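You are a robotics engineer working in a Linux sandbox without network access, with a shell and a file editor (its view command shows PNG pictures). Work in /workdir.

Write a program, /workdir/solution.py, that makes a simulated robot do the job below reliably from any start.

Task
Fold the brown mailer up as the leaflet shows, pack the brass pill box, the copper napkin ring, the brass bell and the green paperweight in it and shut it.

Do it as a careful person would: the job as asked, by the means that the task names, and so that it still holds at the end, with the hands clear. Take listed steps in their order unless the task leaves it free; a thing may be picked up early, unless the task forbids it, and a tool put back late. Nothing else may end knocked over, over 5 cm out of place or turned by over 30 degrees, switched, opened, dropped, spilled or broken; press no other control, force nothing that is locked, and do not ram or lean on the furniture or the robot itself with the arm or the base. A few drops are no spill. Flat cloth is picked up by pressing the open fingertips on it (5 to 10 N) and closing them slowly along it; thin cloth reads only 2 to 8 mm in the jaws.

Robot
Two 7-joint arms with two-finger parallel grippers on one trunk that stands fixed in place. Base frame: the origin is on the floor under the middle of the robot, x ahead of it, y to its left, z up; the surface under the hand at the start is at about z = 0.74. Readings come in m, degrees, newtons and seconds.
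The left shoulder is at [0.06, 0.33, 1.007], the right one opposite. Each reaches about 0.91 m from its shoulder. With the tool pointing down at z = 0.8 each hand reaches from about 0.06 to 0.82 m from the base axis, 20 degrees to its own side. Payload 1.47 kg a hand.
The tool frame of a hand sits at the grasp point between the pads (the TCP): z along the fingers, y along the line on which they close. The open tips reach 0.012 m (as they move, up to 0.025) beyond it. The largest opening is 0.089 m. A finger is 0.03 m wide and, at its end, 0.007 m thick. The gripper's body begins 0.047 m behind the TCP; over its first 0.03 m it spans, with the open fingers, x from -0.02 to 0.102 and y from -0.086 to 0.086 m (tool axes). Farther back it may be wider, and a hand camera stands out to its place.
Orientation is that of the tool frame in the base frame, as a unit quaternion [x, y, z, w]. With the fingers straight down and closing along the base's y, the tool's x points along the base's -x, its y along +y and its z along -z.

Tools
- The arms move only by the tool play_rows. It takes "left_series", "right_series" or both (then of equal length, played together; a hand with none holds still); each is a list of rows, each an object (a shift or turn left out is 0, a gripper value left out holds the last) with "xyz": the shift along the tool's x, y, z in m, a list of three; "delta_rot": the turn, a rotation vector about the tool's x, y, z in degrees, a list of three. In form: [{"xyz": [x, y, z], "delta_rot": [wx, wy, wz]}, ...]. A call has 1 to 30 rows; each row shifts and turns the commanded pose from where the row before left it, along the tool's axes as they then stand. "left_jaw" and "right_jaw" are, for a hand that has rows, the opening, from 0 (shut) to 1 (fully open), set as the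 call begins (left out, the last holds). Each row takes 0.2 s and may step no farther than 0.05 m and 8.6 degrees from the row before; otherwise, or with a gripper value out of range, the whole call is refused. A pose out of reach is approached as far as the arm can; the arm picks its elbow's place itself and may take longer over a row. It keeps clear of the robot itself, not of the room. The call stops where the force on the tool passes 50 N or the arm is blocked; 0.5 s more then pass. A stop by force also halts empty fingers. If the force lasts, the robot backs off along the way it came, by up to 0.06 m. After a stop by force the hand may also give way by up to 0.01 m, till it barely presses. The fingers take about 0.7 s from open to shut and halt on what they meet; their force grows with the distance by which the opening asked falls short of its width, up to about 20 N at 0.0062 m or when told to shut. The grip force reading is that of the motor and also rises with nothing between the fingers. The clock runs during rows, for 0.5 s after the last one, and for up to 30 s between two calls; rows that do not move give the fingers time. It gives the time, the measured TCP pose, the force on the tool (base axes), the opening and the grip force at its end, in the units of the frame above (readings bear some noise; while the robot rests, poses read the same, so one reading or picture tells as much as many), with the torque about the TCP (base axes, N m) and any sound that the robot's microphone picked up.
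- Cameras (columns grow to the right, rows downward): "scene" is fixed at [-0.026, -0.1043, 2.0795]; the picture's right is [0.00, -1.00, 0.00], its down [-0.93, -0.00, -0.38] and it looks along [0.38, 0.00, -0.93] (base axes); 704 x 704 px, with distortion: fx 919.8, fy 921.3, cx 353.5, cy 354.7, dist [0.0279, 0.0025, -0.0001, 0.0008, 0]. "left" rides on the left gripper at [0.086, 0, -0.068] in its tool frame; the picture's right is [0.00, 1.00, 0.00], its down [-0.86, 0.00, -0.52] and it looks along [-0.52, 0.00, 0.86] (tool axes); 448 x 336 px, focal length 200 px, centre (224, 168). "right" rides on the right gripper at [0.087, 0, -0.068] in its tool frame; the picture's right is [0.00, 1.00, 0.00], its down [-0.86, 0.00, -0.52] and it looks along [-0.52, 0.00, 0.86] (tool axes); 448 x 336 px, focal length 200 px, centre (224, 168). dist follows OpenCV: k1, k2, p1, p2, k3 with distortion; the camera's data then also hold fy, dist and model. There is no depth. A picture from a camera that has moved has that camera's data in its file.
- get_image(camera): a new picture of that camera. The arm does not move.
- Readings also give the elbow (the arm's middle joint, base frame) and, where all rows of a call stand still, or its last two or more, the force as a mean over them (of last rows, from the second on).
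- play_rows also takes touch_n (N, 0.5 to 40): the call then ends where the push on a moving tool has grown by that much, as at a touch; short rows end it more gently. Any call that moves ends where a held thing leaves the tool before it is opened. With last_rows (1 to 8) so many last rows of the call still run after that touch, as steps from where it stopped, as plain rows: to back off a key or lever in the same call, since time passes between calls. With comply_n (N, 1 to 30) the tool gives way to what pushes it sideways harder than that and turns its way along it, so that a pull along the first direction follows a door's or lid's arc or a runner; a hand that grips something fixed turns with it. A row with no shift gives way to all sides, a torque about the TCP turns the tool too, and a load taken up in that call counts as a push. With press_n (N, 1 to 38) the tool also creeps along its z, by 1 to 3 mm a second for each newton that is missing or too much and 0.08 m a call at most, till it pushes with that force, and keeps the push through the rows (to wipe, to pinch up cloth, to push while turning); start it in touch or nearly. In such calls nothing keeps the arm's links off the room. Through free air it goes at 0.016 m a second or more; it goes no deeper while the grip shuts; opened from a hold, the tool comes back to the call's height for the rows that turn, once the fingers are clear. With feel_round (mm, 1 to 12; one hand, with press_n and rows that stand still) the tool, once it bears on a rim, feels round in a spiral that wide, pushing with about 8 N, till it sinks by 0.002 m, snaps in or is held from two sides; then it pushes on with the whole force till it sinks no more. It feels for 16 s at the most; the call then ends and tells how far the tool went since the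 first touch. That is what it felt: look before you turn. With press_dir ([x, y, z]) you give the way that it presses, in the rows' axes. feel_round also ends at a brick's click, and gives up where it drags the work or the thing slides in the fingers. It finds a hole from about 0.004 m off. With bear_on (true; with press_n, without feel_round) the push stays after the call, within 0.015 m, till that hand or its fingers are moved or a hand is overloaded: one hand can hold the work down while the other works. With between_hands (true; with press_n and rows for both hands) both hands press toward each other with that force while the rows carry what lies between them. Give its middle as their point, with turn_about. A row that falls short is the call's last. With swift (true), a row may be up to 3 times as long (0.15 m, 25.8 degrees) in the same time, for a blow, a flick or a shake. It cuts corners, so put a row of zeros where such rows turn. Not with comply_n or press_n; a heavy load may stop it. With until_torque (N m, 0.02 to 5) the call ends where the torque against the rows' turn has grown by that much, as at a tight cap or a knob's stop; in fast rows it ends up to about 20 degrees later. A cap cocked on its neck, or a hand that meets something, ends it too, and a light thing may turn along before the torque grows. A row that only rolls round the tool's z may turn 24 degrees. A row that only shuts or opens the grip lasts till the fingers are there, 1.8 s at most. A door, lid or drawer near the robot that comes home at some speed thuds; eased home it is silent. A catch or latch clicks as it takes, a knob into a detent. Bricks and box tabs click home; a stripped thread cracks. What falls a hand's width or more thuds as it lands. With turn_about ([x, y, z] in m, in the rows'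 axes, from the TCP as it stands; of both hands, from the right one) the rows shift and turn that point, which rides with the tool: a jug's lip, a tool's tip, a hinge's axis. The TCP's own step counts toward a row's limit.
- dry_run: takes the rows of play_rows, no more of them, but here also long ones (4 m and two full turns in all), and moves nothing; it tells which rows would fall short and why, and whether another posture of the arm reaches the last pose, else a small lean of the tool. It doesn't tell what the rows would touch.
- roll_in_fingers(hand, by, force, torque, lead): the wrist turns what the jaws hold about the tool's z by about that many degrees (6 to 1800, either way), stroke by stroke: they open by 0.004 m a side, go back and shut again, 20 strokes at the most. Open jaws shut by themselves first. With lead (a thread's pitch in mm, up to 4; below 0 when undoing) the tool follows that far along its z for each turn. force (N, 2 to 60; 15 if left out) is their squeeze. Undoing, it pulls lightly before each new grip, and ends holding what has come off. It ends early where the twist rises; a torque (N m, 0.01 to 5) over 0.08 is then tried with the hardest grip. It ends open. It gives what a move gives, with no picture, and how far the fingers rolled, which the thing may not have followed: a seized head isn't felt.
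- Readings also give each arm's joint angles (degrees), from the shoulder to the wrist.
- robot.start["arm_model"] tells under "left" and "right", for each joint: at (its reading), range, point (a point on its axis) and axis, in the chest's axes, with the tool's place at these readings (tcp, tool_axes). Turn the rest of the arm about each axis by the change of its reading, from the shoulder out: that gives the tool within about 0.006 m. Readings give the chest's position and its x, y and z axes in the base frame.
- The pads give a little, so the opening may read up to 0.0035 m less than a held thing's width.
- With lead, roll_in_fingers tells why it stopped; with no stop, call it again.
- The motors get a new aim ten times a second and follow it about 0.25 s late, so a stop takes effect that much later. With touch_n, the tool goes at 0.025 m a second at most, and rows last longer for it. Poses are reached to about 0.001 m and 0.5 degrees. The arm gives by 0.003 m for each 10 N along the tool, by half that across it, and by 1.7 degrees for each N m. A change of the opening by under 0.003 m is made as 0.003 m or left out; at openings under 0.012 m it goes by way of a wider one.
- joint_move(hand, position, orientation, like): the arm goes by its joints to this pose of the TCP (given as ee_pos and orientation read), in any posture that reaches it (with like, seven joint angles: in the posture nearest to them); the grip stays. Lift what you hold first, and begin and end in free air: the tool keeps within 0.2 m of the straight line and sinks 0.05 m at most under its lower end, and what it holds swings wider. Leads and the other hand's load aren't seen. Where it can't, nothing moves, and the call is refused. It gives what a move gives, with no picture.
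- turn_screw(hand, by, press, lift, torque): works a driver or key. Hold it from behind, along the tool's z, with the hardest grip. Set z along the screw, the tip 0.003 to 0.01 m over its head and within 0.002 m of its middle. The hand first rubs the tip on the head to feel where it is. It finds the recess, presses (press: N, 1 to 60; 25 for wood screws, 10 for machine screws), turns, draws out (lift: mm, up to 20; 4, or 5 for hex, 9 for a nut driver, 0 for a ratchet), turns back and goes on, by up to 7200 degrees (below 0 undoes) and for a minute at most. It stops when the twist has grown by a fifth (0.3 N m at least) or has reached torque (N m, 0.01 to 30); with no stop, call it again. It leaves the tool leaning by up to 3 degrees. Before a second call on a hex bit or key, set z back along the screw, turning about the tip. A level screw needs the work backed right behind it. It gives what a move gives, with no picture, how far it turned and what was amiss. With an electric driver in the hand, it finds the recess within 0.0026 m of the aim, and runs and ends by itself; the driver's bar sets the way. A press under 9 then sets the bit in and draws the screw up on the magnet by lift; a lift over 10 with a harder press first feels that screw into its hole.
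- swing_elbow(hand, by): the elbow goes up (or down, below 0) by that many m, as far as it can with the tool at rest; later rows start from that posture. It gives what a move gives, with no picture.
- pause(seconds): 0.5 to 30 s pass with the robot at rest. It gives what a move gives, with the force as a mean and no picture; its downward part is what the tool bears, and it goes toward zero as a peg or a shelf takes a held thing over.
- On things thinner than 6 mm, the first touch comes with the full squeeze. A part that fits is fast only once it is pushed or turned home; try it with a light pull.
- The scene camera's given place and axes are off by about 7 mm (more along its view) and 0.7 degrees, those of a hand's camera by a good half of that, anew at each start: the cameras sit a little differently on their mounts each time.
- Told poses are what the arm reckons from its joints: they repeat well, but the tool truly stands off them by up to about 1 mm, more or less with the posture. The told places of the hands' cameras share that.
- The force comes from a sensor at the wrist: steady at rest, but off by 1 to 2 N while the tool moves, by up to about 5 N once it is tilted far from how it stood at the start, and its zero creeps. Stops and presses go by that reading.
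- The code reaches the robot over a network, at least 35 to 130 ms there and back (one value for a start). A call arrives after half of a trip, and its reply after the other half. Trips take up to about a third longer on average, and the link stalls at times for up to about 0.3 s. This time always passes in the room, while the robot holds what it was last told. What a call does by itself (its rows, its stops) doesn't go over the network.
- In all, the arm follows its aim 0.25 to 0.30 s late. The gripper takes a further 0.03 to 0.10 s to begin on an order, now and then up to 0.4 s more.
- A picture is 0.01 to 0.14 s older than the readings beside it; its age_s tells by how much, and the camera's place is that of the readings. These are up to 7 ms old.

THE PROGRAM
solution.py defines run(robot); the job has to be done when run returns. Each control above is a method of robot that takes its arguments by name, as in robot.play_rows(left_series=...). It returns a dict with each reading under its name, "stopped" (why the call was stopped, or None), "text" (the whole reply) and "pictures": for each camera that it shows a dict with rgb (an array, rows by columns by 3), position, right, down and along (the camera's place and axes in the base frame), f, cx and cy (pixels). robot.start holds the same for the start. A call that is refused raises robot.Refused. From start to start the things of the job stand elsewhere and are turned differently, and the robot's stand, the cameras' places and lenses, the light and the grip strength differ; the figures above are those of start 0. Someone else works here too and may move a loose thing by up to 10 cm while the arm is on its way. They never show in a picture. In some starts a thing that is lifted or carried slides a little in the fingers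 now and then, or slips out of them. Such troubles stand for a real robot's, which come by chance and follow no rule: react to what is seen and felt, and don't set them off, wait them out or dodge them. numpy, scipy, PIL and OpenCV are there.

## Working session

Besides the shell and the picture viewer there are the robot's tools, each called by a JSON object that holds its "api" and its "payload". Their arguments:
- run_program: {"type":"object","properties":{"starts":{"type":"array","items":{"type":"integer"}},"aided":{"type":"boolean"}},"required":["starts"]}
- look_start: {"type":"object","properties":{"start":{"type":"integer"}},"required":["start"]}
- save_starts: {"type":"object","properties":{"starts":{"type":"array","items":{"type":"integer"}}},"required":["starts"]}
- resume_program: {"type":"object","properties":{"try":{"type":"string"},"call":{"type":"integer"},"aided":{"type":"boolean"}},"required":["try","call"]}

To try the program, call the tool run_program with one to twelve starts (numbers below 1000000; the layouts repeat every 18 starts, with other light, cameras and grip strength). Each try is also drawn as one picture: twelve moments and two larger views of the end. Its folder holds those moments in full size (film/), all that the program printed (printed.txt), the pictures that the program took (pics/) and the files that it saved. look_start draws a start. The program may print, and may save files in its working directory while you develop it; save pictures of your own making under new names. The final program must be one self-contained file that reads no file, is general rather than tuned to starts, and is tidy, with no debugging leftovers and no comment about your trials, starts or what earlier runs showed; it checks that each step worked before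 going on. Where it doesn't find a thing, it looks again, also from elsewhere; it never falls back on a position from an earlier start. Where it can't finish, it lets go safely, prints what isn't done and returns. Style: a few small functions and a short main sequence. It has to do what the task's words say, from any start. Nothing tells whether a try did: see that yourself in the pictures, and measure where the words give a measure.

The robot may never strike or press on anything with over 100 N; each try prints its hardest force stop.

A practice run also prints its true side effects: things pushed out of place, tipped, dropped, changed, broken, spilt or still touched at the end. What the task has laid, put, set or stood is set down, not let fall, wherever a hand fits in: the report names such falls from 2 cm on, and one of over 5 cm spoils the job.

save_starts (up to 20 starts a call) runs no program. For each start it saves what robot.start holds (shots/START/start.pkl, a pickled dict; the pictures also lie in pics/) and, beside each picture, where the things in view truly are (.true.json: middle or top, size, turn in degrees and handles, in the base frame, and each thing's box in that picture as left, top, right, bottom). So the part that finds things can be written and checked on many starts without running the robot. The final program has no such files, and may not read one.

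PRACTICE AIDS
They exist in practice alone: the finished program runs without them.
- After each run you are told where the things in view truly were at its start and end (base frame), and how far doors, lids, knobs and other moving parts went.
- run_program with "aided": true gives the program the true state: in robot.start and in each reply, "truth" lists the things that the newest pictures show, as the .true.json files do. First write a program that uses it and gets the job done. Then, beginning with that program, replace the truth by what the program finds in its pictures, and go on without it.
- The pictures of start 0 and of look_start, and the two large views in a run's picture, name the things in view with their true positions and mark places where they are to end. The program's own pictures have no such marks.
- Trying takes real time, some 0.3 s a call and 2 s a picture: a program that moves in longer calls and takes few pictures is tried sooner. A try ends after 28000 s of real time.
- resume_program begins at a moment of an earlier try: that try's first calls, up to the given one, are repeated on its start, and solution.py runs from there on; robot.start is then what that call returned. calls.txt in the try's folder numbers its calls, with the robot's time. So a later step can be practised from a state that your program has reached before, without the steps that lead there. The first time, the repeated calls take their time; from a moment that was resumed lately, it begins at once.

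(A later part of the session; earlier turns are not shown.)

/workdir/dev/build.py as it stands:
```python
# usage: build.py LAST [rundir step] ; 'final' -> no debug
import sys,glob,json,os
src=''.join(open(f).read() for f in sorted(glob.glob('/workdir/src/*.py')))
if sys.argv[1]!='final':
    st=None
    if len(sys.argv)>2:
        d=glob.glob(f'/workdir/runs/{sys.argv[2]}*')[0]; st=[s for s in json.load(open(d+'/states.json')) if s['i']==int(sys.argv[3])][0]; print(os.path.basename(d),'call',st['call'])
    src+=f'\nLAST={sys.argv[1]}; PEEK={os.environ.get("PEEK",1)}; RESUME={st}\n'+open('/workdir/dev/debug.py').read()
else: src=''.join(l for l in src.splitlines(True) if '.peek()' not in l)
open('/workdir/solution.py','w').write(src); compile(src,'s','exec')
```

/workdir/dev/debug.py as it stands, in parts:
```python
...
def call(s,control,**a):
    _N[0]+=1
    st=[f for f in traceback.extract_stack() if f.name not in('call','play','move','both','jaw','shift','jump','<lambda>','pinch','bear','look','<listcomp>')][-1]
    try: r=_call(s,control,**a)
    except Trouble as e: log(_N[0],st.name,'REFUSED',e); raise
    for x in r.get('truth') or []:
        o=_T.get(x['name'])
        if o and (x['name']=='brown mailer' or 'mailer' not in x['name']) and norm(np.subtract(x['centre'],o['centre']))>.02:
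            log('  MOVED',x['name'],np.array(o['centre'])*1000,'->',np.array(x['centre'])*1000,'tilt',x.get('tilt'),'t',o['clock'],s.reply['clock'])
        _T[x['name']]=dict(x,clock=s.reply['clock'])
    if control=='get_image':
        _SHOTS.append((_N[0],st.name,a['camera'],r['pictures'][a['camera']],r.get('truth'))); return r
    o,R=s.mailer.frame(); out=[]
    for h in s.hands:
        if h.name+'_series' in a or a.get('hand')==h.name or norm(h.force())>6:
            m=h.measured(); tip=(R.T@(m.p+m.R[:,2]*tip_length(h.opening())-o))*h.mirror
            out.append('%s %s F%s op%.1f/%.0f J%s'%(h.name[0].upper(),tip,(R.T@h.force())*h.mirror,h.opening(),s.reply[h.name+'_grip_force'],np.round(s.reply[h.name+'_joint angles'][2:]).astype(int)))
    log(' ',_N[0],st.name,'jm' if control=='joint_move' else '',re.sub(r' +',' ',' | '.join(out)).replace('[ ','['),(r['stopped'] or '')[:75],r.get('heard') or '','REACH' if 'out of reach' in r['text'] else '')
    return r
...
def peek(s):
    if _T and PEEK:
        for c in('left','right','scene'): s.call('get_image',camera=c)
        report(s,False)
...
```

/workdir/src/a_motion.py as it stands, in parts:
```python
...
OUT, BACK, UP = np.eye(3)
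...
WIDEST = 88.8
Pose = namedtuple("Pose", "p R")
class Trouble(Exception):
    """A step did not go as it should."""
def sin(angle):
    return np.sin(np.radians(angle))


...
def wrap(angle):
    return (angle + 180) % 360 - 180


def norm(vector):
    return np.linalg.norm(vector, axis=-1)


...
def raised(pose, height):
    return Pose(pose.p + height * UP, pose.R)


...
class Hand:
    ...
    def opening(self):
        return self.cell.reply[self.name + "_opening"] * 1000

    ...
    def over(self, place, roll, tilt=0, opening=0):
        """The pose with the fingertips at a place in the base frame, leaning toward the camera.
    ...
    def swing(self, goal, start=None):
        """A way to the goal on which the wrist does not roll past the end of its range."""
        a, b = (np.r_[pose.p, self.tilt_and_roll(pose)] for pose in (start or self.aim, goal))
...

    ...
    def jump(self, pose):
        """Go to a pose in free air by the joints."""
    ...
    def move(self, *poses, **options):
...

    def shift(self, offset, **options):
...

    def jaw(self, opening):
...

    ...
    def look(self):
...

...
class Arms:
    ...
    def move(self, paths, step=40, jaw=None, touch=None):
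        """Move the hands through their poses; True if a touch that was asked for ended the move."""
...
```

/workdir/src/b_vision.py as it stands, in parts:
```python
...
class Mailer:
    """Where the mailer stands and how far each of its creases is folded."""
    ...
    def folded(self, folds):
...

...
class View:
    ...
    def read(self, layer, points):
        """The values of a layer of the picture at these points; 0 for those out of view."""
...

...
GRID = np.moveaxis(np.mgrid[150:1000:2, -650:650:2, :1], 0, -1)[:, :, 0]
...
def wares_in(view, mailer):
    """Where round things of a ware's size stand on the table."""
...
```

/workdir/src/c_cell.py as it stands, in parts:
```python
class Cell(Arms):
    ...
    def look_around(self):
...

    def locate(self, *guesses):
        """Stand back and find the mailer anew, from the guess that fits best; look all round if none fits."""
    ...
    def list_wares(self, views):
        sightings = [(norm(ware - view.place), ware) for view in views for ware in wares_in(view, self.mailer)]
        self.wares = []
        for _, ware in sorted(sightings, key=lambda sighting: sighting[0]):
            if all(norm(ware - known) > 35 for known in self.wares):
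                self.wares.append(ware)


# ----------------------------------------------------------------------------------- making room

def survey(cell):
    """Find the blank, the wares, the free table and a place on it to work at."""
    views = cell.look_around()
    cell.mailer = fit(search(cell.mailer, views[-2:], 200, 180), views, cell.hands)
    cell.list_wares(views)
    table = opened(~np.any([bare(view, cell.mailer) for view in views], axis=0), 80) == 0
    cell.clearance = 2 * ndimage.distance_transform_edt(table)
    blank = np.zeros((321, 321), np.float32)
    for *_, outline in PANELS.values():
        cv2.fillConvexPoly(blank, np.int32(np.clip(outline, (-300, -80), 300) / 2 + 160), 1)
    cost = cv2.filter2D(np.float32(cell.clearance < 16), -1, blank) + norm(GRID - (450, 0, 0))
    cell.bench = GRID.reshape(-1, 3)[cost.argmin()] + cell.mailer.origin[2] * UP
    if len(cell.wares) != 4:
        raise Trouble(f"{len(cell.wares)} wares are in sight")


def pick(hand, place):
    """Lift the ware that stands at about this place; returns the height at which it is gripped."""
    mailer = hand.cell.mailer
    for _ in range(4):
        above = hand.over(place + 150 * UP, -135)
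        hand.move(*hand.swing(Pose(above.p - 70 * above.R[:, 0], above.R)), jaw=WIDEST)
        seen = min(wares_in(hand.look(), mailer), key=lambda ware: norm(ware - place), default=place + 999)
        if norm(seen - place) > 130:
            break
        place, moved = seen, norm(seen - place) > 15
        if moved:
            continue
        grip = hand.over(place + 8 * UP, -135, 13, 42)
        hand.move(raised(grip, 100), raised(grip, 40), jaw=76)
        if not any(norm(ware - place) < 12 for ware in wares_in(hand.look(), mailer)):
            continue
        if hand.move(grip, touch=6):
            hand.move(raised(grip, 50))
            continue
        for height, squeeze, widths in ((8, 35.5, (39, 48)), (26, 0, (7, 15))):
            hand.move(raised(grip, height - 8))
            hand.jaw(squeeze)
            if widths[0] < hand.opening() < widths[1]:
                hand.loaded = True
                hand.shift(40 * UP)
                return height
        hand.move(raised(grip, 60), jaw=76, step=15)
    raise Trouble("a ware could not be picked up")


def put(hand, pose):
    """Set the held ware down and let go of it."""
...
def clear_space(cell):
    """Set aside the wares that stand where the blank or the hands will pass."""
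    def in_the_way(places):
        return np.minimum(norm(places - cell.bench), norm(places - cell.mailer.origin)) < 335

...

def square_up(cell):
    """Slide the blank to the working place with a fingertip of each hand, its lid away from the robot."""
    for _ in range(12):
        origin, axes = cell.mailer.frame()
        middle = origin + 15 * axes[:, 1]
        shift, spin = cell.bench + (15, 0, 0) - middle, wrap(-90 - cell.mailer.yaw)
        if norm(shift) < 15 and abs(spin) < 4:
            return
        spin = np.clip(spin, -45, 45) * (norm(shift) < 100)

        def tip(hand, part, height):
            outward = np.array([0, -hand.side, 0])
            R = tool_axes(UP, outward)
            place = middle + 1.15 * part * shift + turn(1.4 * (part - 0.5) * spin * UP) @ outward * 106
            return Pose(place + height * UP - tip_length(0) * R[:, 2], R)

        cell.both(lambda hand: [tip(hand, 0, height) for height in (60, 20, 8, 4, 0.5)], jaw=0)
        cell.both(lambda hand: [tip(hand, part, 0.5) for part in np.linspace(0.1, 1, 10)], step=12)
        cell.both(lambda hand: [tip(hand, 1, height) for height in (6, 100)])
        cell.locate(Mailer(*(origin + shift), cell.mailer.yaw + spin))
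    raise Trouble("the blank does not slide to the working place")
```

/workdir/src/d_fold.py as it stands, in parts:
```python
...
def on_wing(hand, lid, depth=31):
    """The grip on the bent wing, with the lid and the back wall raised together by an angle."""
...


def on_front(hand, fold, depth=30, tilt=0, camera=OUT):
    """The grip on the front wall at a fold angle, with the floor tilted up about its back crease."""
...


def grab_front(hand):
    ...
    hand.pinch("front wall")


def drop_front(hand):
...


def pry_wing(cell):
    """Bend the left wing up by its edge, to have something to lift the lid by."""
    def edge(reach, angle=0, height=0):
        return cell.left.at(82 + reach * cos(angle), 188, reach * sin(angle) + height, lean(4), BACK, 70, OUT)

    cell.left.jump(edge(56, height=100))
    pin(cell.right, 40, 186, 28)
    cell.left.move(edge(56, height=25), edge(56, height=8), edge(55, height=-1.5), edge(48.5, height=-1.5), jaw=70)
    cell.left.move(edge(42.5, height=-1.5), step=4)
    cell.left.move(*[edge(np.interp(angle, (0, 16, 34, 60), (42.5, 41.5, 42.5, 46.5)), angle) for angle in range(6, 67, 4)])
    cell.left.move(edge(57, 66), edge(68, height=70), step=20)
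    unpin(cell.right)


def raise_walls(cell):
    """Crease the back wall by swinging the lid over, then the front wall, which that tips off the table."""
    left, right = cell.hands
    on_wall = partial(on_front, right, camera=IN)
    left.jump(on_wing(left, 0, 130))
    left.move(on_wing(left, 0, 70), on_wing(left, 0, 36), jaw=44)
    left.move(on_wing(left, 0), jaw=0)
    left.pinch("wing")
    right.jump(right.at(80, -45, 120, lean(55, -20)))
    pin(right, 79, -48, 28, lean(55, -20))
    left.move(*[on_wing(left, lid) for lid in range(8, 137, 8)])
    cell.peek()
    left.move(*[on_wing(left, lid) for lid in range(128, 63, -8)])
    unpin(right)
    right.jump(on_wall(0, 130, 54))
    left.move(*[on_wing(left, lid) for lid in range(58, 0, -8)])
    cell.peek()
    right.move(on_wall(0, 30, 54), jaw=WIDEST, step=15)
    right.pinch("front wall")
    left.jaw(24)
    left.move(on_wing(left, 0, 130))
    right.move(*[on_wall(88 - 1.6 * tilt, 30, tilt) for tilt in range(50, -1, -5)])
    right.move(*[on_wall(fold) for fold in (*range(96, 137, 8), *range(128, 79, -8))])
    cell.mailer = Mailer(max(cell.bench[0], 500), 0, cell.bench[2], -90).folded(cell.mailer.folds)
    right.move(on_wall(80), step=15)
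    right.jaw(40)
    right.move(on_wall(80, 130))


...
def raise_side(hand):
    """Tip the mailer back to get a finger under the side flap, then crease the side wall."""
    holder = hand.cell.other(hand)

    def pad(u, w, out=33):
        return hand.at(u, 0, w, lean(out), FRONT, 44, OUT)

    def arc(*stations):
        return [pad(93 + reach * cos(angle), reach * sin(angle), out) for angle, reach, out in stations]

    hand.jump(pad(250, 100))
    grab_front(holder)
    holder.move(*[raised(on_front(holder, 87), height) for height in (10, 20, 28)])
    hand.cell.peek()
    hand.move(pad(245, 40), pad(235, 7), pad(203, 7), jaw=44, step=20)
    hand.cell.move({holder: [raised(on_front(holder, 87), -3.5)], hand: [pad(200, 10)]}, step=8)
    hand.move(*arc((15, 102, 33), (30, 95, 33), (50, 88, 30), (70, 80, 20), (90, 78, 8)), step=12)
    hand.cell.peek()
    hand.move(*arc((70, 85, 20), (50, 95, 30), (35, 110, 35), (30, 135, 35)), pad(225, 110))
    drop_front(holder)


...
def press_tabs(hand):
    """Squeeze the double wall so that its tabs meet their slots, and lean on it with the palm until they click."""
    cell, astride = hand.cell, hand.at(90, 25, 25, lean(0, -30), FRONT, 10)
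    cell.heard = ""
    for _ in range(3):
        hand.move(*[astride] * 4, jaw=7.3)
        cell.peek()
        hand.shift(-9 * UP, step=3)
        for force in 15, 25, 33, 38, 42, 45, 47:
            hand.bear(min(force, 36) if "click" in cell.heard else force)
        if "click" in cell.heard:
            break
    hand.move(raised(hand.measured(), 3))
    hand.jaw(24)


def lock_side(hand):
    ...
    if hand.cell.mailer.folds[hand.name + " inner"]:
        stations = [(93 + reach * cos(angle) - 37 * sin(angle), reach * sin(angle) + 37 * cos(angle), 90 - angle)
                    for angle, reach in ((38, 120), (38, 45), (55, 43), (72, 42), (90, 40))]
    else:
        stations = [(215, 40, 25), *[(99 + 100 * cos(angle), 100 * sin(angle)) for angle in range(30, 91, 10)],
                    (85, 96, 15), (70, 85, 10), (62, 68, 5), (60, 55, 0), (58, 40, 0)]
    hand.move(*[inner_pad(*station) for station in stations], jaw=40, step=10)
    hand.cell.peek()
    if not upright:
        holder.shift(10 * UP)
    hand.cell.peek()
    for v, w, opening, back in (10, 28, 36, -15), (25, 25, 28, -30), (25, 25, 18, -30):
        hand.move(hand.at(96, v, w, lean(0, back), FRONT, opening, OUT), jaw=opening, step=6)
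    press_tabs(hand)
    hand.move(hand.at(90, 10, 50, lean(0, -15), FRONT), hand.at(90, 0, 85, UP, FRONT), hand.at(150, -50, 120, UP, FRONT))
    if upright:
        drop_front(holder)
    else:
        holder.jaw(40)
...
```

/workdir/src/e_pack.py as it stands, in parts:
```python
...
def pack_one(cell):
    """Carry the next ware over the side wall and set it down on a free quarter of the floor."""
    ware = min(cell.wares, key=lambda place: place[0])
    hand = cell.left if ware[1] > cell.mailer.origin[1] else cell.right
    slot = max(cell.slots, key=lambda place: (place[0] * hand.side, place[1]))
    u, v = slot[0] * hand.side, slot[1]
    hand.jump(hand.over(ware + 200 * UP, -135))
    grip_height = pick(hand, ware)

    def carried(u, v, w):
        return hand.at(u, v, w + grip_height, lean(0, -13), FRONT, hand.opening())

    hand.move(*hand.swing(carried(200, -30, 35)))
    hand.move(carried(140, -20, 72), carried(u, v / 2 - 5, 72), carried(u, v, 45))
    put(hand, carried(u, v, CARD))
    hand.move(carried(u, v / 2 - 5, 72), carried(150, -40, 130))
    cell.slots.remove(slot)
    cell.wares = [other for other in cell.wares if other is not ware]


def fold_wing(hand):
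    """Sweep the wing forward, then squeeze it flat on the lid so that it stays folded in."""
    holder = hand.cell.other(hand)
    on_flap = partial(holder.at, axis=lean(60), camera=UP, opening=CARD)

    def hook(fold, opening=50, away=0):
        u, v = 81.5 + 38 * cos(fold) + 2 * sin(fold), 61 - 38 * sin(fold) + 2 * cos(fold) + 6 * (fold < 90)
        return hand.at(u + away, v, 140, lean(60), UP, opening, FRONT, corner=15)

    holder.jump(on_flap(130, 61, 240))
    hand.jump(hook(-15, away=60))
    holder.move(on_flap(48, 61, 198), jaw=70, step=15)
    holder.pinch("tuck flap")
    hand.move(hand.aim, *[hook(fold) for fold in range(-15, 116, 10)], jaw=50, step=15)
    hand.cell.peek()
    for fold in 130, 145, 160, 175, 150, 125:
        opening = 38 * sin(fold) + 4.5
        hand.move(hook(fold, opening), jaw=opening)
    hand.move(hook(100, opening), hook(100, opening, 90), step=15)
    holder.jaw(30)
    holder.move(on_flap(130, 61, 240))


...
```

{"api": "resume_program", "payload": {"try": "079_start5", "call": 206, "aided": true}}

```text
start 5: the program ran to its end; ended at 350 s after 44 calls; force stops 0; side effects: none; picture: runs/080_start5/film.png
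truly, at the start (base frame, m): brown mailer middle [0.389, 0.058, 0.741], turned -98.0 degrees; brass pill box middle [0.541, 0.345, 0.751], turned 23.0 degrees; brown mailer inside top [0.393, 0.057, 0.743], turned -98.0 degrees; copper napkin ring middle [0.633, 0.234, 0.753], turned -73.0 degrees; brass bell middle [0.364, -0.337, 0.756], turned -38.0 degrees; green paperweight middle [0.531, -0.288, 0.749], turned -11.0 degrees; brown mailer right back ear middle [0.459, -0.069, 0.741], turned to 0.0 degrees (shut 90.0, open 0.0); brown mailer right lid wing middle [0.548, -0.069, 0.741], turned to 0.0 degrees (shut 90.0, open 0.0); brown mailer right inner wall middle [0.363, -0.127, 0.741], turned to 0.0 degrees (shut 90.0, open 0.0); brown mailer left outer wall middle [0.406, 0.179, 0.741], turned to -0.0 degrees (shut 90.0, open 0.0); brown mailer left wall top middle [0.41, 0.211, 0.741], turned to 0.0 degrees (shut 90.0, open 0.0); brown mailer left back ear middle [0.491, 0.161, 0.741], turned to 0.0 degrees (shut 90.0, open 0.0); brown mailer left inner wall middle [0.415, 0.243, 0.741], turned to 0.0 degrees (shut 90.0, open 0.0); brown mailer right wall top middle [0.367, -0.095, 0.741], turned to 0.0 degrees (shut 90.0, open 0.0); leaflet middle [0.768, -0.315, 0.873], turned -87.0 degrees; brown mailer left front ear middle [0.319, 0.185, 0.741], turned to -0.0 degrees (shut 90.0, open 0.0)
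truly, at the end (base frame, m): brown mailer middle [0.51, -0.005, 0.741], turned -89.0 degrees; brass pill box middle [0.545, 0.353, 0.751], turned 23.0 degrees; brown mailer inside top [0.514, -0.005, 0.743], turned -89.0 degrees; copper napkin ring middle [0.645, 0.351, 0.753], turned -61.0 degrees; brass bell middle [0.364, -0.337, 0.756], turned -38.0 degrees; green paperweight middle [0.532, -0.351, 0.749], turned -18.0 degrees; brown mailer left lid wing middle [0.561, 0.098, 0.858], turned to 21.4 degrees (shut 90.0, open 0.0); brown mailer right lid wing middle [0.574, -0.107, 0.858], turned to -0.2 degrees (shut 90.0, open 0.0); brown mailer right wall top middle [0.512, -0.095, 0.799], turned to 92.4 degrees (shut 90.0, open 0.0); brown mailer tuck flap middle [0.571, -0.004, 0.94], turned to 1.2 degrees (shut 90.0, open 0.0); brown mailer left front ear middle [0.475, 0.089, 0.769], turned to 79.7 degrees (shut 90.0, open 0.0); brown mailer right outer wall middle [0.512, -0.099, 0.771], turned to 89.5 degrees (shut 90.0, open 0.0); brown mailer right inner wall middle [0.512, -0.092, 0.771], turned to 86.9 degrees (shut 90.0, open 0.0); brown mailer left inner wall middle [0.505, 0.181, 0.743], turned to 0.0 degrees (shut 90.0, open 0.0); brown mailer left wall top middle [0.506, 0.15, 0.742], turned to 0.1 degrees (shut 90.0, open 0.0); brown mailer left back ear middle [0.542, 0.091, 0.77], turned to 78.3 degrees (shut 90.0, open 0.0)
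truly, parts that move: brown mailer right back ear turns from 90 (shut) to 0 (open) degrees: 0 at the start, 0 to 153.8 on the way, 89.5 at the end; brown mailer right lid wing turns from 90 (shut) to 0 (open) degrees: 0 at the start, -6.2 to 0.1 on the way, -0.2 at the end; brown mailer right inner wall turns from 90 (shut) to 0 (open) degrees: 0 at the start, 0 to 104.4 on the way, 86.9 at the end; brown mailer left outer wall turns from 90 (shut) to 0 (open) degrees: -0 at the start, -0 to 0.9 on the way, 0.6 at the end; brown mailer left wall top turns from 90 (shut) to 0 (open) degrees: 0 at the start, 0 to 0.1 on the way, 0.1 at the end; brown mailer left back ear turns from 90 (shut) to 0 (open) degrees: 0 at the start, 0 to 154.3 on the way, 78.3 at the end; brown mailer left inner wall turns from 90 (shut) to 0 (open) degrees: 0 at the start, 0 to 0.1 on the way, 0 at the end; brown mailer right wall top turns from 90 (shut) to 0 (open) degrees: 0 at the start, -0.1 to 94.3 on the way, 92.4 at the end
ok up to 8 t 349.7
```

```bash
cd /workdir; dev/L 080 8 | sed 's/L \[[^|]*|//' | tail -n +11 | cut -c1-170
```

```text
  216 clamp_ears  L [70.9 5.2 43.6] F[0.5 -0.5 13.1] op23.8/0 J[-8 127 5 25 117]   
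  217 lock_side   R [81.8 0. 67.5] F[1.4 -0.9 2.7] op40.3/0 J[-65 119 45 52 175]   
  218 lock_side   R [76.8 0.1 42.5] F[-0.4 -0.2 4.1] op41.8/1 J[-67 116 51 56 175]   
  PEEK [504.  -10.1 740. ] -90.0 err [ 0.1 -1. ] -0.0 tilt 0 fw=92 bw=89 l=3 lfe=108 lbe=106 llw=22 rfe=90 rbe=90 row=90 rwt=70 riw=56
  222 lock_side  L [72.2 2.4 45.1] F[0.6 0.5 2.7] op23.0/0 J[-9 128 5 25 117]   
  PEEK [504.  -10.1 740. ] -90.0 err [ 0.1 -1. ] -0.0 tilt 0 fw=91 bw=84 l=3 lfe=100 lbe=105 llw=22 rfe=90 rbe=90 row=90 rwt=74 riw=54
  226 lock_side  R [77.1 9.3 28.9] F[-0.2 -0.5 2.2] op36.4/1 J[-67 127 60 35 171]   
  227 lock_side  R [81.6 25.3 25.1] F[-1.1 -1.1 1.2] op28.1/0 J[-58 131 79 12 158]   
  228 lock_side  R [85.5 25. 25.6] F[-1.9 -0.4 0.9] op22.0/8 J[-57 132 81 11 156]   
  229 press_tabs  R [91.5 24.6 25.7] F[0.8 -3.3 5.1] op10.1/6 J[-58 132 80 11 156]   
  PEEK [504.  -10.1 740. ] -90.0 err [-1.9 -8. ] -1.0 tilt 0 [89.8, 76.0, 104.3] tab u 86.72 w 2.22 fw=89 bw=84 l=3 lfe=97 lbe=96 llw=22 rfe=90 row=90 rwt=76 riw=104
  233 press_tabs  R [91.5 26.1 19.4] F[0.5 -1.5 7.8] op9.7/6 J[-56 131 84 10 152]  click, click 
  234 press_tabs  R [91.4 26.2 17.6] F[-0.4 0.8 7.9] op9.7/6 J[-55 131 85 10 152]   
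  235 press_tabs  R [91.5 25.8 13.7] F[-0.8 -3.5 16. ] op9.7/5 J[-55 131 86 10 151]   
  236 press_tabs  R [91.5 25.3 12.4] F[-1. -3.9 26.3] op10.1/6 J[-55 130 85 10 152]   
  237 press_tabs  R [91.4 25.1 11.7] F[-1.1 -2.9 33.8] op10.1/6 J[-54 130 84 11 153]   
  238 press_tabs  R [91.4 25. 11.5] F[-0.8 -0.8 33.8] op10.1/6 J[-54 130 84 11 153]   
  239 press_tabs  R [91.4 24.9 11.3] F[-0.9 -1. 36.7] op10.1/6 J[-54 130 84 11 153]   
  240 press_tabs  R [91.4 24.9 11.2] F[-0.7 0.8 36.4] op10.1/6 J[-54 130 83 11 153]   
  241 press_tabs  R [92.2 25.3 14.4] F[2.2 0.4 -0.2] op10.1/6 J[-56 131 81 12 156]   
  242 press_tabs  R [91.7 24.5 14. ] F[0.1 0.1 -0.1] op23.8/0 J[-55 131 82 11 154]   
  243 lock_side  R [150.3 -50.7 119.2] F[-0.2 -0.2 0. ] op23.8/0 J[-96 130 48 65 168]   
  244 lock_side  L [72.5 2.2 46.3] F[0. 0.7 2.3] op40.3/0 J[-9 127 5 26 117]   
  245 lock_side  L [151. -41. 120.5] F[0.1 0.7 0. ] op39.6/0 J[-12 130 0 48 115]   
  SEE [509.9  -5.3 740. ] -88.5 err [ 0.3 -0.2] 0.5 tilt 0 q1254/1289 fw=89/ bw=89/ lfe=82/80 lbe=79/78 llw=21/21 rfe=90/90 rbe=90/90 row=91/90 rwt=91/92 riw=90/87
```

```bash
cd /workdir; python3 - <<'E'
s=open('src/d_fold.py').read()
s=s.replace('''    hand.cell.peek()
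    if not upright:
        holder.shift(10 * UP)
''','''    if not upright:
        holder.shift(13 * UP)
''').replace("min(force, 36)","min(force, 27)").replace("        cell.peek()\n        hand.shift(-9","        hand.shift(-9")
s=s.replace('''    cell.mailer = Mailer(max(cell.bench[0], 500), 0, cell.bench[2], -90).folded(cell.mailer.folds)
''','''    cell.bench = np.array([max(cell.bench[0], 500), 0, cell.bench[2]])
    cell.mailer = Mailer(*cell.bench, -90).folded(cell.mailer.folds)
''')
s=s.replace('''    left.jump(on_wing(left, 0, 130))
    left.move(on_wing(left, 0, 70), on_wing(left, 0, 36), jaw=44)
    left.move(on_wing(left, 0), jaw=0)
''','''    rest = cell.mailer.folds["back"]
    left.jump(on_wing(left, rest, 130))
    left.move(on_wing(left, rest, 70), on_wing(left, rest, 36), jaw=44)
    left.move(on_wing(left, rest), jaw=0)
''').replace("for lid in range(8, 137, 8)]","for lid in range(8, 137, 8) if lid > rest]")
s=s.replace("    hand.cell.peek()\n    hand.move(pad(245","    hand.move(pad(245").replace("    hand.cell.peek()\n    hand.move(*arc((70","    hand.move(*arc((70")
s=s.replace('''def pry_wing(cell):''','''def bring_back(cell):
    """Move the mailer to the working place if it is not there."""
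    if not cell.mailer.folds["front"]:
        square_up(cell)
    elif norm(cell.mailer.origin - cell.bench) > 35 or abs(wrap(cell.mailer.yaw + 90)) > 8:
        hand = cell.left if cell.mailer.origin[1] > 0 else cell.right
        grab_front(hand)
        cell.mailer = Mailer(*cell.bench, -90).folded(cell.mailer.folds)
        hand.move(on_front(hand, 87), step=10)
        drop_front(hand)
        cell.locate(cell.mailer)


def pry_wing(cell):''')
open('src/d_fold.py','w').write(s)

s=open('src/c_cell.py').read()
a=s.index("def pick"); b=s.index("def put")
s=s[:a]+'''def sight(hand, place):
    """Look straight down at a place and return where the nearest ware stands."""
    outward = (place - hand.shoulder) * (1, 1, 0)
    above = hand.over(place + 150 * UP - outward * max(0, 1 - 735 / norm(outward)), -135 if norm(outward) < 620 else -40)
    hand.move(*hand.swing(Pose(above.p - 70 * above.R[:, 0], above.R)), jaw=WIDEST)
    near = [ware for ware in wares_in(hand.look(), hand.cell.mailer) if norm(ware - place) < 130]
    if not near:
        raise Trouble("a ware is not where it was")
    return min(near, key=lambda ware: norm(ware - place))


def pick(hand, place):
    """Lift the ware that stands at about this place; returns the height at which it is gripped.

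    Drums are taken by their sides, the bell by its knob, and what has fallen over as it lies.
    """
    grips = [(8, 35.5, 39, 48), (26, 0, 7, 15)]
    hand.jump(hand.over(np.array([450, -300 * hand.side, place[2] + 220]), -90))
    for _ in range(5):
        expected, place = place, sight(hand, place)
        if norm(place - expected) > 15:
            continue
        tilt = np.interp(norm((place - hand.shoulder)[:2]), (700, 790), (13, 35))
        grip = hand.over(place + 15 * (sin(tilt) - sin(13)) * UP, -135, tilt, 42)
        hand.move(*hand.swing(raised(grip, 100)), raised(grip, 48), jaw=76)
        still_there = any(norm(ware - place) < 12 for ware in wares_in(hand.look(), hand.cell.mailer))
        if still_there and not hand.move(raised(grip, 8), touch=6):
            for height, squeeze, least, most in grips:
                hand.move(raised(grip, height))
                hand.jaw(squeeze)
                if least < hand.opening() < most:
                    hand.loaded = True
                    hand.shift(30 * UP)
                    return height
                hand.jaw(60)
            grips = [*grips[:2], (7, 0, 7, 50)]
        hand.move(raised(grip, 70), jaw=76, step=15)
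    raise Trouble("a ware could not be picked up")


'''+s[b:]
a=s.index("    def in_the_way"); b=s.index("def square_up")
s=s[:a]+'''    def distance(places):
        return np.minimum(norm(places - cell.bench), norm(places - cell.mailer.origin))

    places = GRID + cell.bench[2] * UP
    safe = (cell.clearance > 60) & (distance(places) > 340) & (abs(places[..., 1]) > 350)
    for index, ware in enumerate(cell.wares):
        if distance(ware) < 318 or abs(ware[1]) < 280:
            hand = cell.left if ware[1] > 0 else cell.right
            handy = abs(norm((places - hand.shoulder)[..., :2]) - 460) < 150
            spots = places[safe & handy & (norm(places[:, :, None] - np.delete(cell.wares, index, 0)) > 100).all(2)]
            spot = spots[norm(spots - ware).argmin()]
            down = hand.over(spot + pick(hand, ware) * UP, -135, 13, 42)
            hand.move(*hand.swing(raised(down, 40)))
            put(hand, down)
            hand.move(raised(down, 150))
            cell.wares[index] = spot


'''+s[b:]
s=s.replace("hand.shift(30 * UP)","hand.shift(40 * UP)")
s=s.replace("if norm(shift) < 15 and abs(spin) < 4:","if norm(shift) < 20 and abs(spin) < 7:")
a=s.index("    if len(cell.wares) != 4"); b=s.index("def sight")
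s=s[:a]+"\n\n"+s[b:]
s=s.replace('''                self.wares.append(ware)
''','''                self.wares.append(ware)
        if len(self.wares) != len(self.slots):
            raise Trouble(f"{len(self.wares)} wares are in sight instead of {len(self.slots)}")
''')
s=s.replace("    cell.list_wares(views)\n","").replace("+ cell.mailer.origin[2] * UP\n\n\ndef sight","+ cell.mailer.origin[2] * UP\n    cell.list_wares(views)\n\n\ndef sight")
open('src/c_cell.py','w').write(s)

s=open('src/e_pack.py').read()
s=s.replace("    hand.jump(hand.over(ware + 200 * UP, -135))\n","")
s=s.replace("    hand.cell.peek()\n    for fold in 130","    for fold in 130")
open('src/e_pack.py','w').write(s)

s=open('src/z_main.py').read()
s=s.replace('''    for _ in range(4):
        try:
            step(subject)
''','''    for again in range(4):
        try:
            if again and step is not survey:
                cell.list_wares(cell.look_around())
            if folds:
                clear_space(cell)
                bring_back(cell)
            step(subject)
''')
open('src/z_main.py','w').write(s)
s=open('dev/debug.py').read()
s=s.replace("        if o and (","        if o and not any(h.loaded for h in s.hands) and st.name not in('put','square_up','raise_walls') and (")
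open('dev/debug.py','w').write(s)
E
grep -n "list_wares" src/*.py; python3 dev/build.py 19
```

```text
src/c_cell.py:36:    def list_wares(self, views):
src/c_cell.py:59:    cell.list_wares(views)
src/z_main.py:63:                cell.list_wares(cell.look_around())
```

{"api": "run_program", "payload": {"starts": [1,4,9,16], "aided": true}}

```text
start 1: the program ran to its end; ended at 800 s after 499 calls; force stops 0; side effects: none; picture: runs/081_start1/film.png
truly, at the start (base frame, m): brown mailer middle [0.448, -0.049, 0.741], turned -95.0 degrees; brass pill box middle [0.457, 0.248, 0.751], turned 2.0 degrees; brown mailer inside top [0.452, -0.05, 0.743], turned -95.0 degrees; copper napkin ring middle [0.759, 0.166, 0.753], turned -126.0 degrees; brass bell middle [0.566, -0.3, 0.756], turned -64.0 degrees; green paperweight middle [0.57, -0.21, 0.749], turned 159.0 degrees; brown mailer right outer wall middle [0.438, -0.171, 0.741], turned to -0.0 degrees (shut 90.0, open 0.0); brown mailer right wall top middle [0.435, -0.204, 0.741], turned to 0.0 degrees (shut 90.0, open 0.0); brown mailer right inner wall middle [0.433, -0.235, 0.741], turned to 0.0 degrees (shut 90.0, open 0.0); brown mailer left inner wall middle [0.464, 0.137, 0.741], turned to 0.0 degrees (shut 90.0, open 0.0); brown mailer right front ear middle [0.352, -0.158, 0.741], turned to -0.0 degrees (shut 90.0, open 0.0); brown mailer left wall top middle [0.461, 0.105, 0.741], turned to 0.0 degrees (shut 90.0, open 0.0); brown mailer right back ear middle [0.525, -0.172, 0.741], turned to 0.0 degrees (shut 90.0, open 0.0); brown mailer left outer wall middle [0.458, 0.073, 0.741], turned to -0.0 degrees (shut 90.0, open 0.0); brown mailer left front ear middle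 [0.371, 0.074, 0.741], turned to -0.0 degrees (shut 90.0, open 0.0); brown mailer left back ear middle [0.544, 0.059, 0.741], turned to 0.0 degrees (shut 90.0, open 0.0)
truly, at the end (base frame, m): brown mailer right wall top middle [0.514, -0.095, 0.8], turned to 79.7 degrees (shut 90.0, open 0.0); brown mailer left wall top middle [0.514, 0.086, 0.8], turned to 85.6 degrees (shut 90.0, open 0.0); brown mailer right lid wing middle [0.513, -0.086, 0.777], turned to 90.6 degrees (shut 90.0, open 0.0); brown mailer right outer wall middle [0.514, -0.098, 0.771], turned to 89.6 degrees (shut 90.0, open 0.0); brown mailer right inner wall middle [0.514, -0.091, 0.772], turned to 99.4 degrees (shut 90.0, open 0.0); brown mailer left lid wing middle [0.513, 0.077, 0.777], turned to 90.4 degrees (shut 90.0, open 0.0); brown mailer left outer wall middle [0.514, 0.089, 0.771], turned to 89.5 degrees (shut 90.0, open 0.0); brown mailer left inner wall middle [0.514, 0.082, 0.772], turned to 93.6 degrees (shut 90.0, open 0.0); brown mailer lid middle [0.514, -0.005, 0.799], turned to 89.5 degrees (shut 90.0, open 0.0); brown mailer tuck flap middle [0.457, -0.004, 0.772], turned to 90.1 degrees (shut 90.0, open 0.0); brown mailer front wall middle [0.454, -0.004, 0.77], turned to 89.1 degrees (shut 90.0, open 0.0); brown mailer back wall middle [0.572, -0.005, 0.771], turned to 91.2 degrees (shut 90.0, open 0.0); leaflet middle [0.813, -0.21, 0.873], turned -96.0 degrees
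truly, parts that move: brown mailer right outer wall turns from 90 (shut) to 0 (open) degrees: -0 at the start, -1.5 to 90.4 on the way, 89.6 at the end; brown mailer right wall top turns from 90 (shut) to 0 (open) degrees: 0 at the start, -0.1 to 92.3 on the way, 79.7 at the end; brown mailer right inner wall turns from 90 (shut) to 0 (open) degrees: 0 at the start, 0 to 110.3 on the way, 99.4 at the end; brown mailer left inner wall turns from 90 (shut) to 0 (open) degrees: 0 at the start, 0 to 108.8 on the way, 93.6 at the end; brown mailer right front ear turns from 90 (shut) to 0 (open) degrees: -0 at the start, -0 to 157.7 on the way, 89.5 at the end; brown mailer left wall top turns from 90 (shut) to 0 (open) degrees: 0 at the start, 0 to 99.6 on the way, 85.6 at the end; brown mailer right back ear turns from 90 (shut) to 0 (open) degrees: 0 at the start, 0 to 153.6 on the way, 89.5 at the end; brown mailer left outer wall turns from 90 (shut) to 0 (open) degrees: -0 at the start, -0 to 90.4 on the way, 89.5 at the end
ok up to 19 t 799.6

start 4: the program ran to its end; ended at 1486 s after 987 calls; force stops 0; side effects: none; picture: runs/081_start4/film.png
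truly, at the start (base frame, m): brown mailer middle [0.479, -0.027, 0.741], turned 16.0 degrees; brass pill box middle [0.412, 0.369, 0.751], turned 113.0 degrees; brown mailer inside top [0.478, -0.023, 0.743], turned 16.0 degrees; copper napkin ring middle [0.738, 0.095, 0.753], turned -118.0 degrees; brass bell middle [0.49, -0.242, 0.756], turned -176.0 degrees; green paperweight middle [0.314, -0.187, 0.749], turned -12.0 degrees; brown mailer lid middle [0.431, 0.141, 0.741], turned to -0.0 degrees (shut 90.0, open 0.0); brown mailer left front ear middle [0.391, -0.142, 0.741], turned to -0.0 degrees (shut 90.0, open 0.0); brown mailer back wall middle [0.455, 0.058, 0.741], turned to -0.0 degrees (shut 90.0, open 0.0); brown mailer tuck flap middle [0.408, 0.22, 0.741], turned to -0.0 degrees (shut 90.0, open 0.0); brown mailer right lid wing middle [0.53, 0.17, 0.741], turned to 0.0 degrees (shut 90.0, open 0.0); brown mailer front wall middle [0.503, -0.111, 0.741], turned to 0.0 degrees (shut 90.0, open 0.0); brown mailer left lid wing middle [0.331, 0.114, 0.741], turned to 0.0 degrees (shut 90.0, open 0.0); brown mailer right back ear middle [0.567, 0.088, 0.741], turned to 0.0 degrees (shut 90.0, open 0.0); brown mailer left outer wall middle [0.361, -0.061, 0.741], turned to -0.0 degrees (shut 90.0, open 0.0); brown mailer left wall top middle [0.33, -0.069, 0.741], turned to 0.0 degrees (shut 90.0, open 0.0)
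truly, at the end (base frame, m): brown mailer middle [0.512, -0.005, 0.741], turned -87.0 degrees; brown mailer right wall top middle [0.516, -0.095, 0.8], turned to 86.3 degrees (shut 90.0, open 0.0); brown mailer left wall top middle [0.507, 0.085, 0.8], turned to 87.9 degrees (shut 90.0, open 0.0); brown mailer right lid wing middle [0.515, -0.087, 0.777], turned to 90.4 degrees (shut 90.0, open 0.0); brown mailer right outer wall middle [0.516, -0.099, 0.771], turned to 89.5 degrees (shut 90.0, open 0.0); brown mailer right inner wall middle [0.516, -0.092, 0.771], turned to 92.9 degrees (shut 90.0, open 0.0); brown mailer left outer wall middle [0.507, 0.088, 0.771], turned to 89.5 degrees (shut 90.0, open 0.0); brown mailer left lid wing middle [0.507, 0.077, 0.777], turned to 88.9 degrees (shut 90.0, open 0.0); brown mailer left inner wall middle [0.508, 0.081, 0.771], turned to 91.4 degrees (shut 90.0, open 0.0); brown mailer lid middle [0.512, -0.005, 0.798], turned to 90.2 degrees (shut 90.0, open 0.0); brown mailer tuck flap middle [0.455, -0.008, 0.771], turned to 89.4 degrees (shut 90.0, open 0.0); brown mailer front wall middle [0.452, -0.008, 0.77], turned to 89.1 degrees (shut 90.0, open 0.0); brown mailer back wall middle [0.57, -0.002, 0.771], turned to 91.2 degrees (shut 90.0, open 0.0); leaflet middle [0.862, -0.229, 0.873], turned -87.0 degrees
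truly, parts that move: brown mailer lid turns from 90 (shut) to 0 (open) degrees: -0 at the start, -1.8 to 90.2 on the way, 90.2 at the end; brown mailer left front ear turns from 90 (shut) to 0 (open) degrees: -0 at the start, -0 to 158.5 on the way, 89.5 at the end; brown mailer back wall turns from 90 (shut) to 0 (open) degrees: -0 at the start, -0.4 to 91.3 on the way, 91.2 at the end; brown mailer tuck flap turns from 90 (shut) to 0 (open) degrees: -0 at the start, -0.6 to 115.8 on the way, 89.4 at the end; brown mailer right lid wing turns from 90 (shut) to 0 (open) degrees: 0 at the start, -5.4 to 170.1 on the way, 90.4 at the end; brown mailer front wall turns from 90 (shut) to 0 (open) degrees: 0 at the start, 0 to 92.3 on the way, 89.1 at the end; brown mailer left lid wing turns from 90 (shut) to 0 (open) degrees: 0 at the start, -3.9 to 172 on the way, 88.9 at the end; brown mailer right back ear turns from 90 (shut) to 0 (open) degrees: 0 at the start, 0 to 154.4 on the way, 89.5 at the end
square_up: the blank does not slide to the working place
square_up: the blank does not slide to the working place
square_up: the blank does not slide to the working place
flatten_wing: not folded far enough: left wing
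ok up to 19 t 1485.6

start 9: the program ran to its end; ended at 776 s after 517 calls; force stops 1, the hardest at 55 N; side effects: none; picture: runs/081_start9/film.png
truly, at the start (base frame, m): brown mailer middle [0.503, 0.032, 0.741], turned -90.0 degrees; brass pill box middle [0.368, 0.261, 0.751], turned -66.0 degrees; brown mailer inside top [0.507, 0.032, 0.743], turned -90.0 degrees; copper napkin ring middle [0.635, 0.288, 0.753], turned 90.0 degrees; brass bell middle [0.603, -0.317, 0.756], turned -58.0 degrees; green paperweight middle [0.495, -0.286, 0.749], turned -23.0 degrees; brown mailer right front ear middle [0.417, -0.085, 0.741], turned to -0.0 degrees (shut 90.0, open 0.0); brown mailer right inner wall middle [0.504, -0.155, 0.741], turned to 0.0 degrees (shut 90.0, open 0.0); brown mailer right wall top middle [0.504, -0.123, 0.741], turned to 0.0 degrees (shut 90.0, open 0.0); brown mailer right outer wall middle [0.504, -0.091, 0.741], turned to -0.0 degrees (shut 90.0, open 0.0); brown mailer left front ear middle [0.416, 0.147, 0.741], turned to -0.0 degrees (shut 90.0, open 0.0); brown mailer left wall top middle [0.502, 0.186, 0.741], turned to 0.0 degrees (shut 90.0, open 0.0); brown mailer right back ear middle [0.591, -0.084, 0.741], turned to 0.0 degrees (shut 90.0, open 0.0); brown mailer left inner wall middle [0.502, 0.218, 0.741], turned to 0.0 degrees (shut 90.0, open 0.0); brown mailer left outer wall middle [0.502, 0.154, 0.741], turned to -0.0 degrees (shut 90.0, open 0.0); brown mailer front wall middle [0.415, 0.031, 0.741], turned to 0.0 degrees (shut 90.0, open 0.0)
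truly, at the end (base frame, m): brown mailer left wall top middle [0.508, 0.094, 0.799], turned to 90.9 degrees (shut 90.0, open 0.0); brown mailer right wall top middle [0.519, -0.086, 0.8], turned to 85.6 degrees (shut 90.0, open 0.0); brown mailer left lid wing middle [0.508, 0.086, 0.778], turned to 88.9 degrees (shut 90.0, open 0.0); brown mailer left outer wall middle [0.508, 0.097, 0.771], turned to 89.5 degrees (shut 90.0, open 0.0); brown mailer left inner wall middle [0.509, 0.09, 0.771], turned to 88.4 degrees (shut 90.0, open 0.0); brown mailer right lid wing middle [0.518, -0.078, 0.778], turned to 88.9 degrees (shut 90.0, open 0.0); brown mailer right outer wall middle [0.519, -0.09, 0.771], turned to 89.5 degrees (shut 90.0, open 0.0); brown mailer right inner wall middle [0.519, -0.082, 0.772], turned to 93.6 degrees (shut 90.0, open 0.0); brown mailer lid middle [0.514, 0.004, 0.799], turned to 88.9 degrees (shut 90.0, open 0.0); brown mailer tuck flap middle [0.457, 0.0, 0.774], turned to 90.7 degrees (shut 90.0, open 0.0); brown mailer front wall middle [0.454, 0.0, 0.77], turned to 89.1 degrees (shut 90.0, open 0.0); brown mailer back wall middle [0.572, 0.007, 0.771], turned to 91.3 degrees (shut 90.0, open 0.0); leaflet middle [0.798, -0.332, 0.873], turned -85.0 degrees
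truly, parts that move: brown mailer right front ear turns from 90 (shut) to 0 (open) degrees: -0 at the start, -0.1 to 157 on the way, 89.5 at the end; brown mailer right inner wall turns from 90 (shut) to 0 (open) degrees: 0 at the start, 0 to 109.7 on the way, 93.6 at the end; brown mailer right wall top turns from 90 (shut) to 0 (open) degrees: 0 at the start, -0.2 to 88.7 on the way, 85.6 at the end; brown mailer right outer wall turns from 90 (shut) to 0 (open) degrees: -0 at the start, -1.9 to 90.4 on the way, 89.5 at the end; brown mailer left front ear turns from 90 (shut) to 0 (open) degrees: -0 at the start, -0 to 158.2 on the way, 89.5 at the end; brown mailer left wall top turns from 90 (shut) to 0 (open) degrees: 0 at the start, 0 to 99.4 on the way, 90.9 at the end; brown mailer right back ear turns from 90 (shut) to 0 (open) degrees: 0 at the start, 0 to 153.3 on the way, 89.5 at the end; brown mailer left inner wall turns from 90 (shut) to 0 (open) degrees: 0 at the start, 0 to 109.4 on the way, 88.4 at the end
raise_walls: stopped in row 6 (right hand): the force on the tool passed its limit at 55 N (the readings are from after the stop); the commanded pose is now the measured one
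ok up to 19 t 776.0

start 16: the program ran to its end; ended at 893 s after 580 calls; force stops 0; side effects: none; picture: runs/081_start16/film.png
truly, at the start (base frame, m): brown mailer middle [0.629, -0.071, 0.741], turned 14.0 degrees; brass pill box middle [0.548, 0.292, 0.751], turned 102.0 degrees; brown mailer inside top [0.628, -0.067, 0.743], turned 14.0 degrees; copper napkin ring middle [0.478, 0.223, 0.753], turned 103.0 degrees; brass bell middle [0.72, -0.236, 0.756], turned 151.0 degrees; green paperweight middle [0.541, -0.31, 0.749], turned 168.0 degrees; brown mailer left inner wall middle [0.447, -0.115, 0.741], turned to 0.0 degrees (shut 90.0, open 0.0); brown mailer left wall top middle [0.478, -0.108, 0.741], turned to 0.0 degrees (shut 90.0, open 0.0); brown mailer left front ear middle [0.536, -0.183, 0.741], turned to -0.0 degrees (shut 90.0, open 0.0); brown mailer left outer wall middle [0.51, -0.1, 0.741], turned to -0.0 degrees (shut 90.0, open 0.0); brown mailer left lid wing middle [0.487, 0.075, 0.741], turned to 0.0 degrees (shut 90.0, open 0.0); brown mailer left back ear middle [0.495, -0.014, 0.741], turned to 0.0 degrees (shut 90.0, open 0.0); brown mailer tuck flap middle [0.568, 0.179, 0.741], turned to -0.0 degrees (shut 90.0, open 0.0); brown mailer front wall middle [0.649, -0.156, 0.741], turned to 0.0 degrees (shut 90.0, open 0.0); brown mailer lid middle [0.587, 0.099, 0.741], turned to -0.0 degrees (shut 90.0, open 0.0); brown mailer back wall middle [0.608, 0.015, 0.741], turned to -0.0 degrees (shut 90.0, open 0.0)
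truly, at the end (base frame, m): brown mailer middle [0.534, -0.004, 0.741], turned -89.0 degrees; brown mailer right wall top middle [0.535, -0.094, 0.8], turned to 86.9 degrees (shut 90.0, open 0.0); brown mailer left wall top middle [0.533, 0.086, 0.8], turned to 83.7 degrees (shut 90.0, open 0.0); brown mailer right lid wing middle [0.534, -0.086, 0.778], turned to 90.4 degrees (shut 90.0, open 0.0); brown mailer right outer wall middle [0.535, -0.098, 0.771], turned to 89.5 degrees (shut 90.0, open 0.0); brown mailer left lid wing middle [0.532, 0.078, 0.778], turned to 88.9 degrees (shut 90.0, open 0.0); brown mailer left outer wall middle [0.533, 0.089, 0.771], turned to 89.6 degrees (shut 90.0, open 0.0); brown mailer right inner wall middle [0.535, -0.091, 0.771], turned to 92.4 degrees (shut 90.0, open 0.0); brown mailer left inner wall middle [0.533, 0.082, 0.772], turned to 95.5 degrees (shut 90.0, open 0.0); brown mailer lid middle [0.535, -0.004, 0.799], turned to 88.8 degrees (shut 90.0, open 0.0); brown mailer tuck flap middle [0.478, -0.005, 0.774], turned to 90.8 degrees (shut 90.0, open 0.0); brown mailer front wall middle [0.475, -0.005, 0.77], turned to 89.1 degrees (shut 90.0, open 0.0); brown mailer back wall middle [0.593, -0.003, 0.771], turned to 91.2 degrees (shut 90.0, open 0.0)
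truly, parts that move: brown mailer left inner wall turns from 90 (shut) to 0 (open) degrees: 0 at the start, 0 to 104.5 on the way, 95.5 at the end; brown mailer left wall top turns from 90 (shut) to 0 (open) degrees: 0 at the start, 0 to 99.5 on the way, 83.7 at the end; brown mailer left front ear turns from 90 (shut) to 0 (open) degrees: -0 at the start, -0.2 to 157.1 on the way, 89.5 at the end; brown mailer left outer wall turns from 90 (shut) to 0 (open) degrees: -0 at the start, -0.3 to 90.4 on the way, 89.6 at the end; brown mailer left lid wing turns from 90 (shut) to 0 (open) degrees: 0 at the start, -4.1 to 172 on the way, 88.9 at the end; brown mailer left back ear turns from 90 (shut) to 0 (open) degrees: 0 at the start, 0 to 153.4 on the way, 89.5 at the end; brown mailer tuck flap turns from 90 (shut) to 0 (open) degrees: -0 at the start, -0.6 to 115.6 on the way, 90.8 at the end; brown mailer front wall turns from 90 (shut) to 0 (open) degrees: 0 at the start, -0.9 to 92.3 on the way, 89.1 at the end
clear_space: a ware slipped out of the fingers
ok up to 19 t 892.7
```

```bash
cd /workdir; dev/S 081 | grep "###\|MOVED\|TROUBLE\|REACH\|thud\|left the"  | grep -v unpin
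```

```text
##### 081_start1
  MOVED brown mailer [505.  -5. 742.] -> [504.  -5. 769.] tilt 0 t 425.8 427.1
  MOVED brown mailer [505.  -5. 769.] -> [506.  -4. 742.] tilt 0 t 429.3 430.7
  298 lock_side  L [80.9 23.9 26. ] F[-1. -0.3 1.5] op29.2/0 J[-66 129 82 22 162] stopped in row 2 (left hand): the held thing left the tool; the commanded p  
##### 081_start16
  TROUBLE a ware slipped out of the fingers
  69 let_go  L [-54.3 422.1 47.5] F[-0.2 0.5 -0.4] op35.7/0 J[-16 126 -10 28 -123] stopped in row 1 (left hand): the held thing left the tool; the commanded p  
  MOVED brass bell [ 720. -236.  756.] -> [ 699. -290.  756.] tilt 0 t 142.3 146.6
  MOVED brass bell [ 698. -292.  757.] -> [ 686. -323.  756.] tilt 0 t 146.6 147.7
  MOVED brown mailer [528.  -7. 742.] -> [528.  -7. 770.] tilt 0 t 528.4 529.6
  MOVED brown mailer [528.  -7. 770.] -> [529.  -7. 742.] tilt 0 t 531.8 533.2
##### 081_start4
  MOVED green paperweight [ 314. -187.  749.] -> [ 352. -232.  749.] tilt 0 t 59.6 61.6
  TROUBLE the blank does not slide to the working place
  TROUBLE the blank does not slide to the working place
  TROUBLE the blank does not slide to the working place
  MOVED leaflet [ 852. -198.  873.] -> [ 862. -229.  873.] tilt 0 t 100.6 1075.2
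  MOVED brown mailer [506.  -9. 742.] -> [507.  -9. 770.] tilt 0 t 1111.7 1113.0
  MOVED brown mailer [507.  -9. 770.] -> [507.  -8. 742.] tilt 0 t 1115.2 1116.7
##### 081_start9
  TROUBLE stopped in row 6 (right hand): the force on the tool passed its limit at 55 N (the readings are from after the stop); the commanded pose is now the measured one
  MOVED brown mailer [510.   2. 742.] -> [510.   2. 769.] tilt 0 t 420.4 421.6
  MOVED brown mailer [510.   3. 769.] -> [511.   3. 742.] tilt 0 t 423.8 425.2
```

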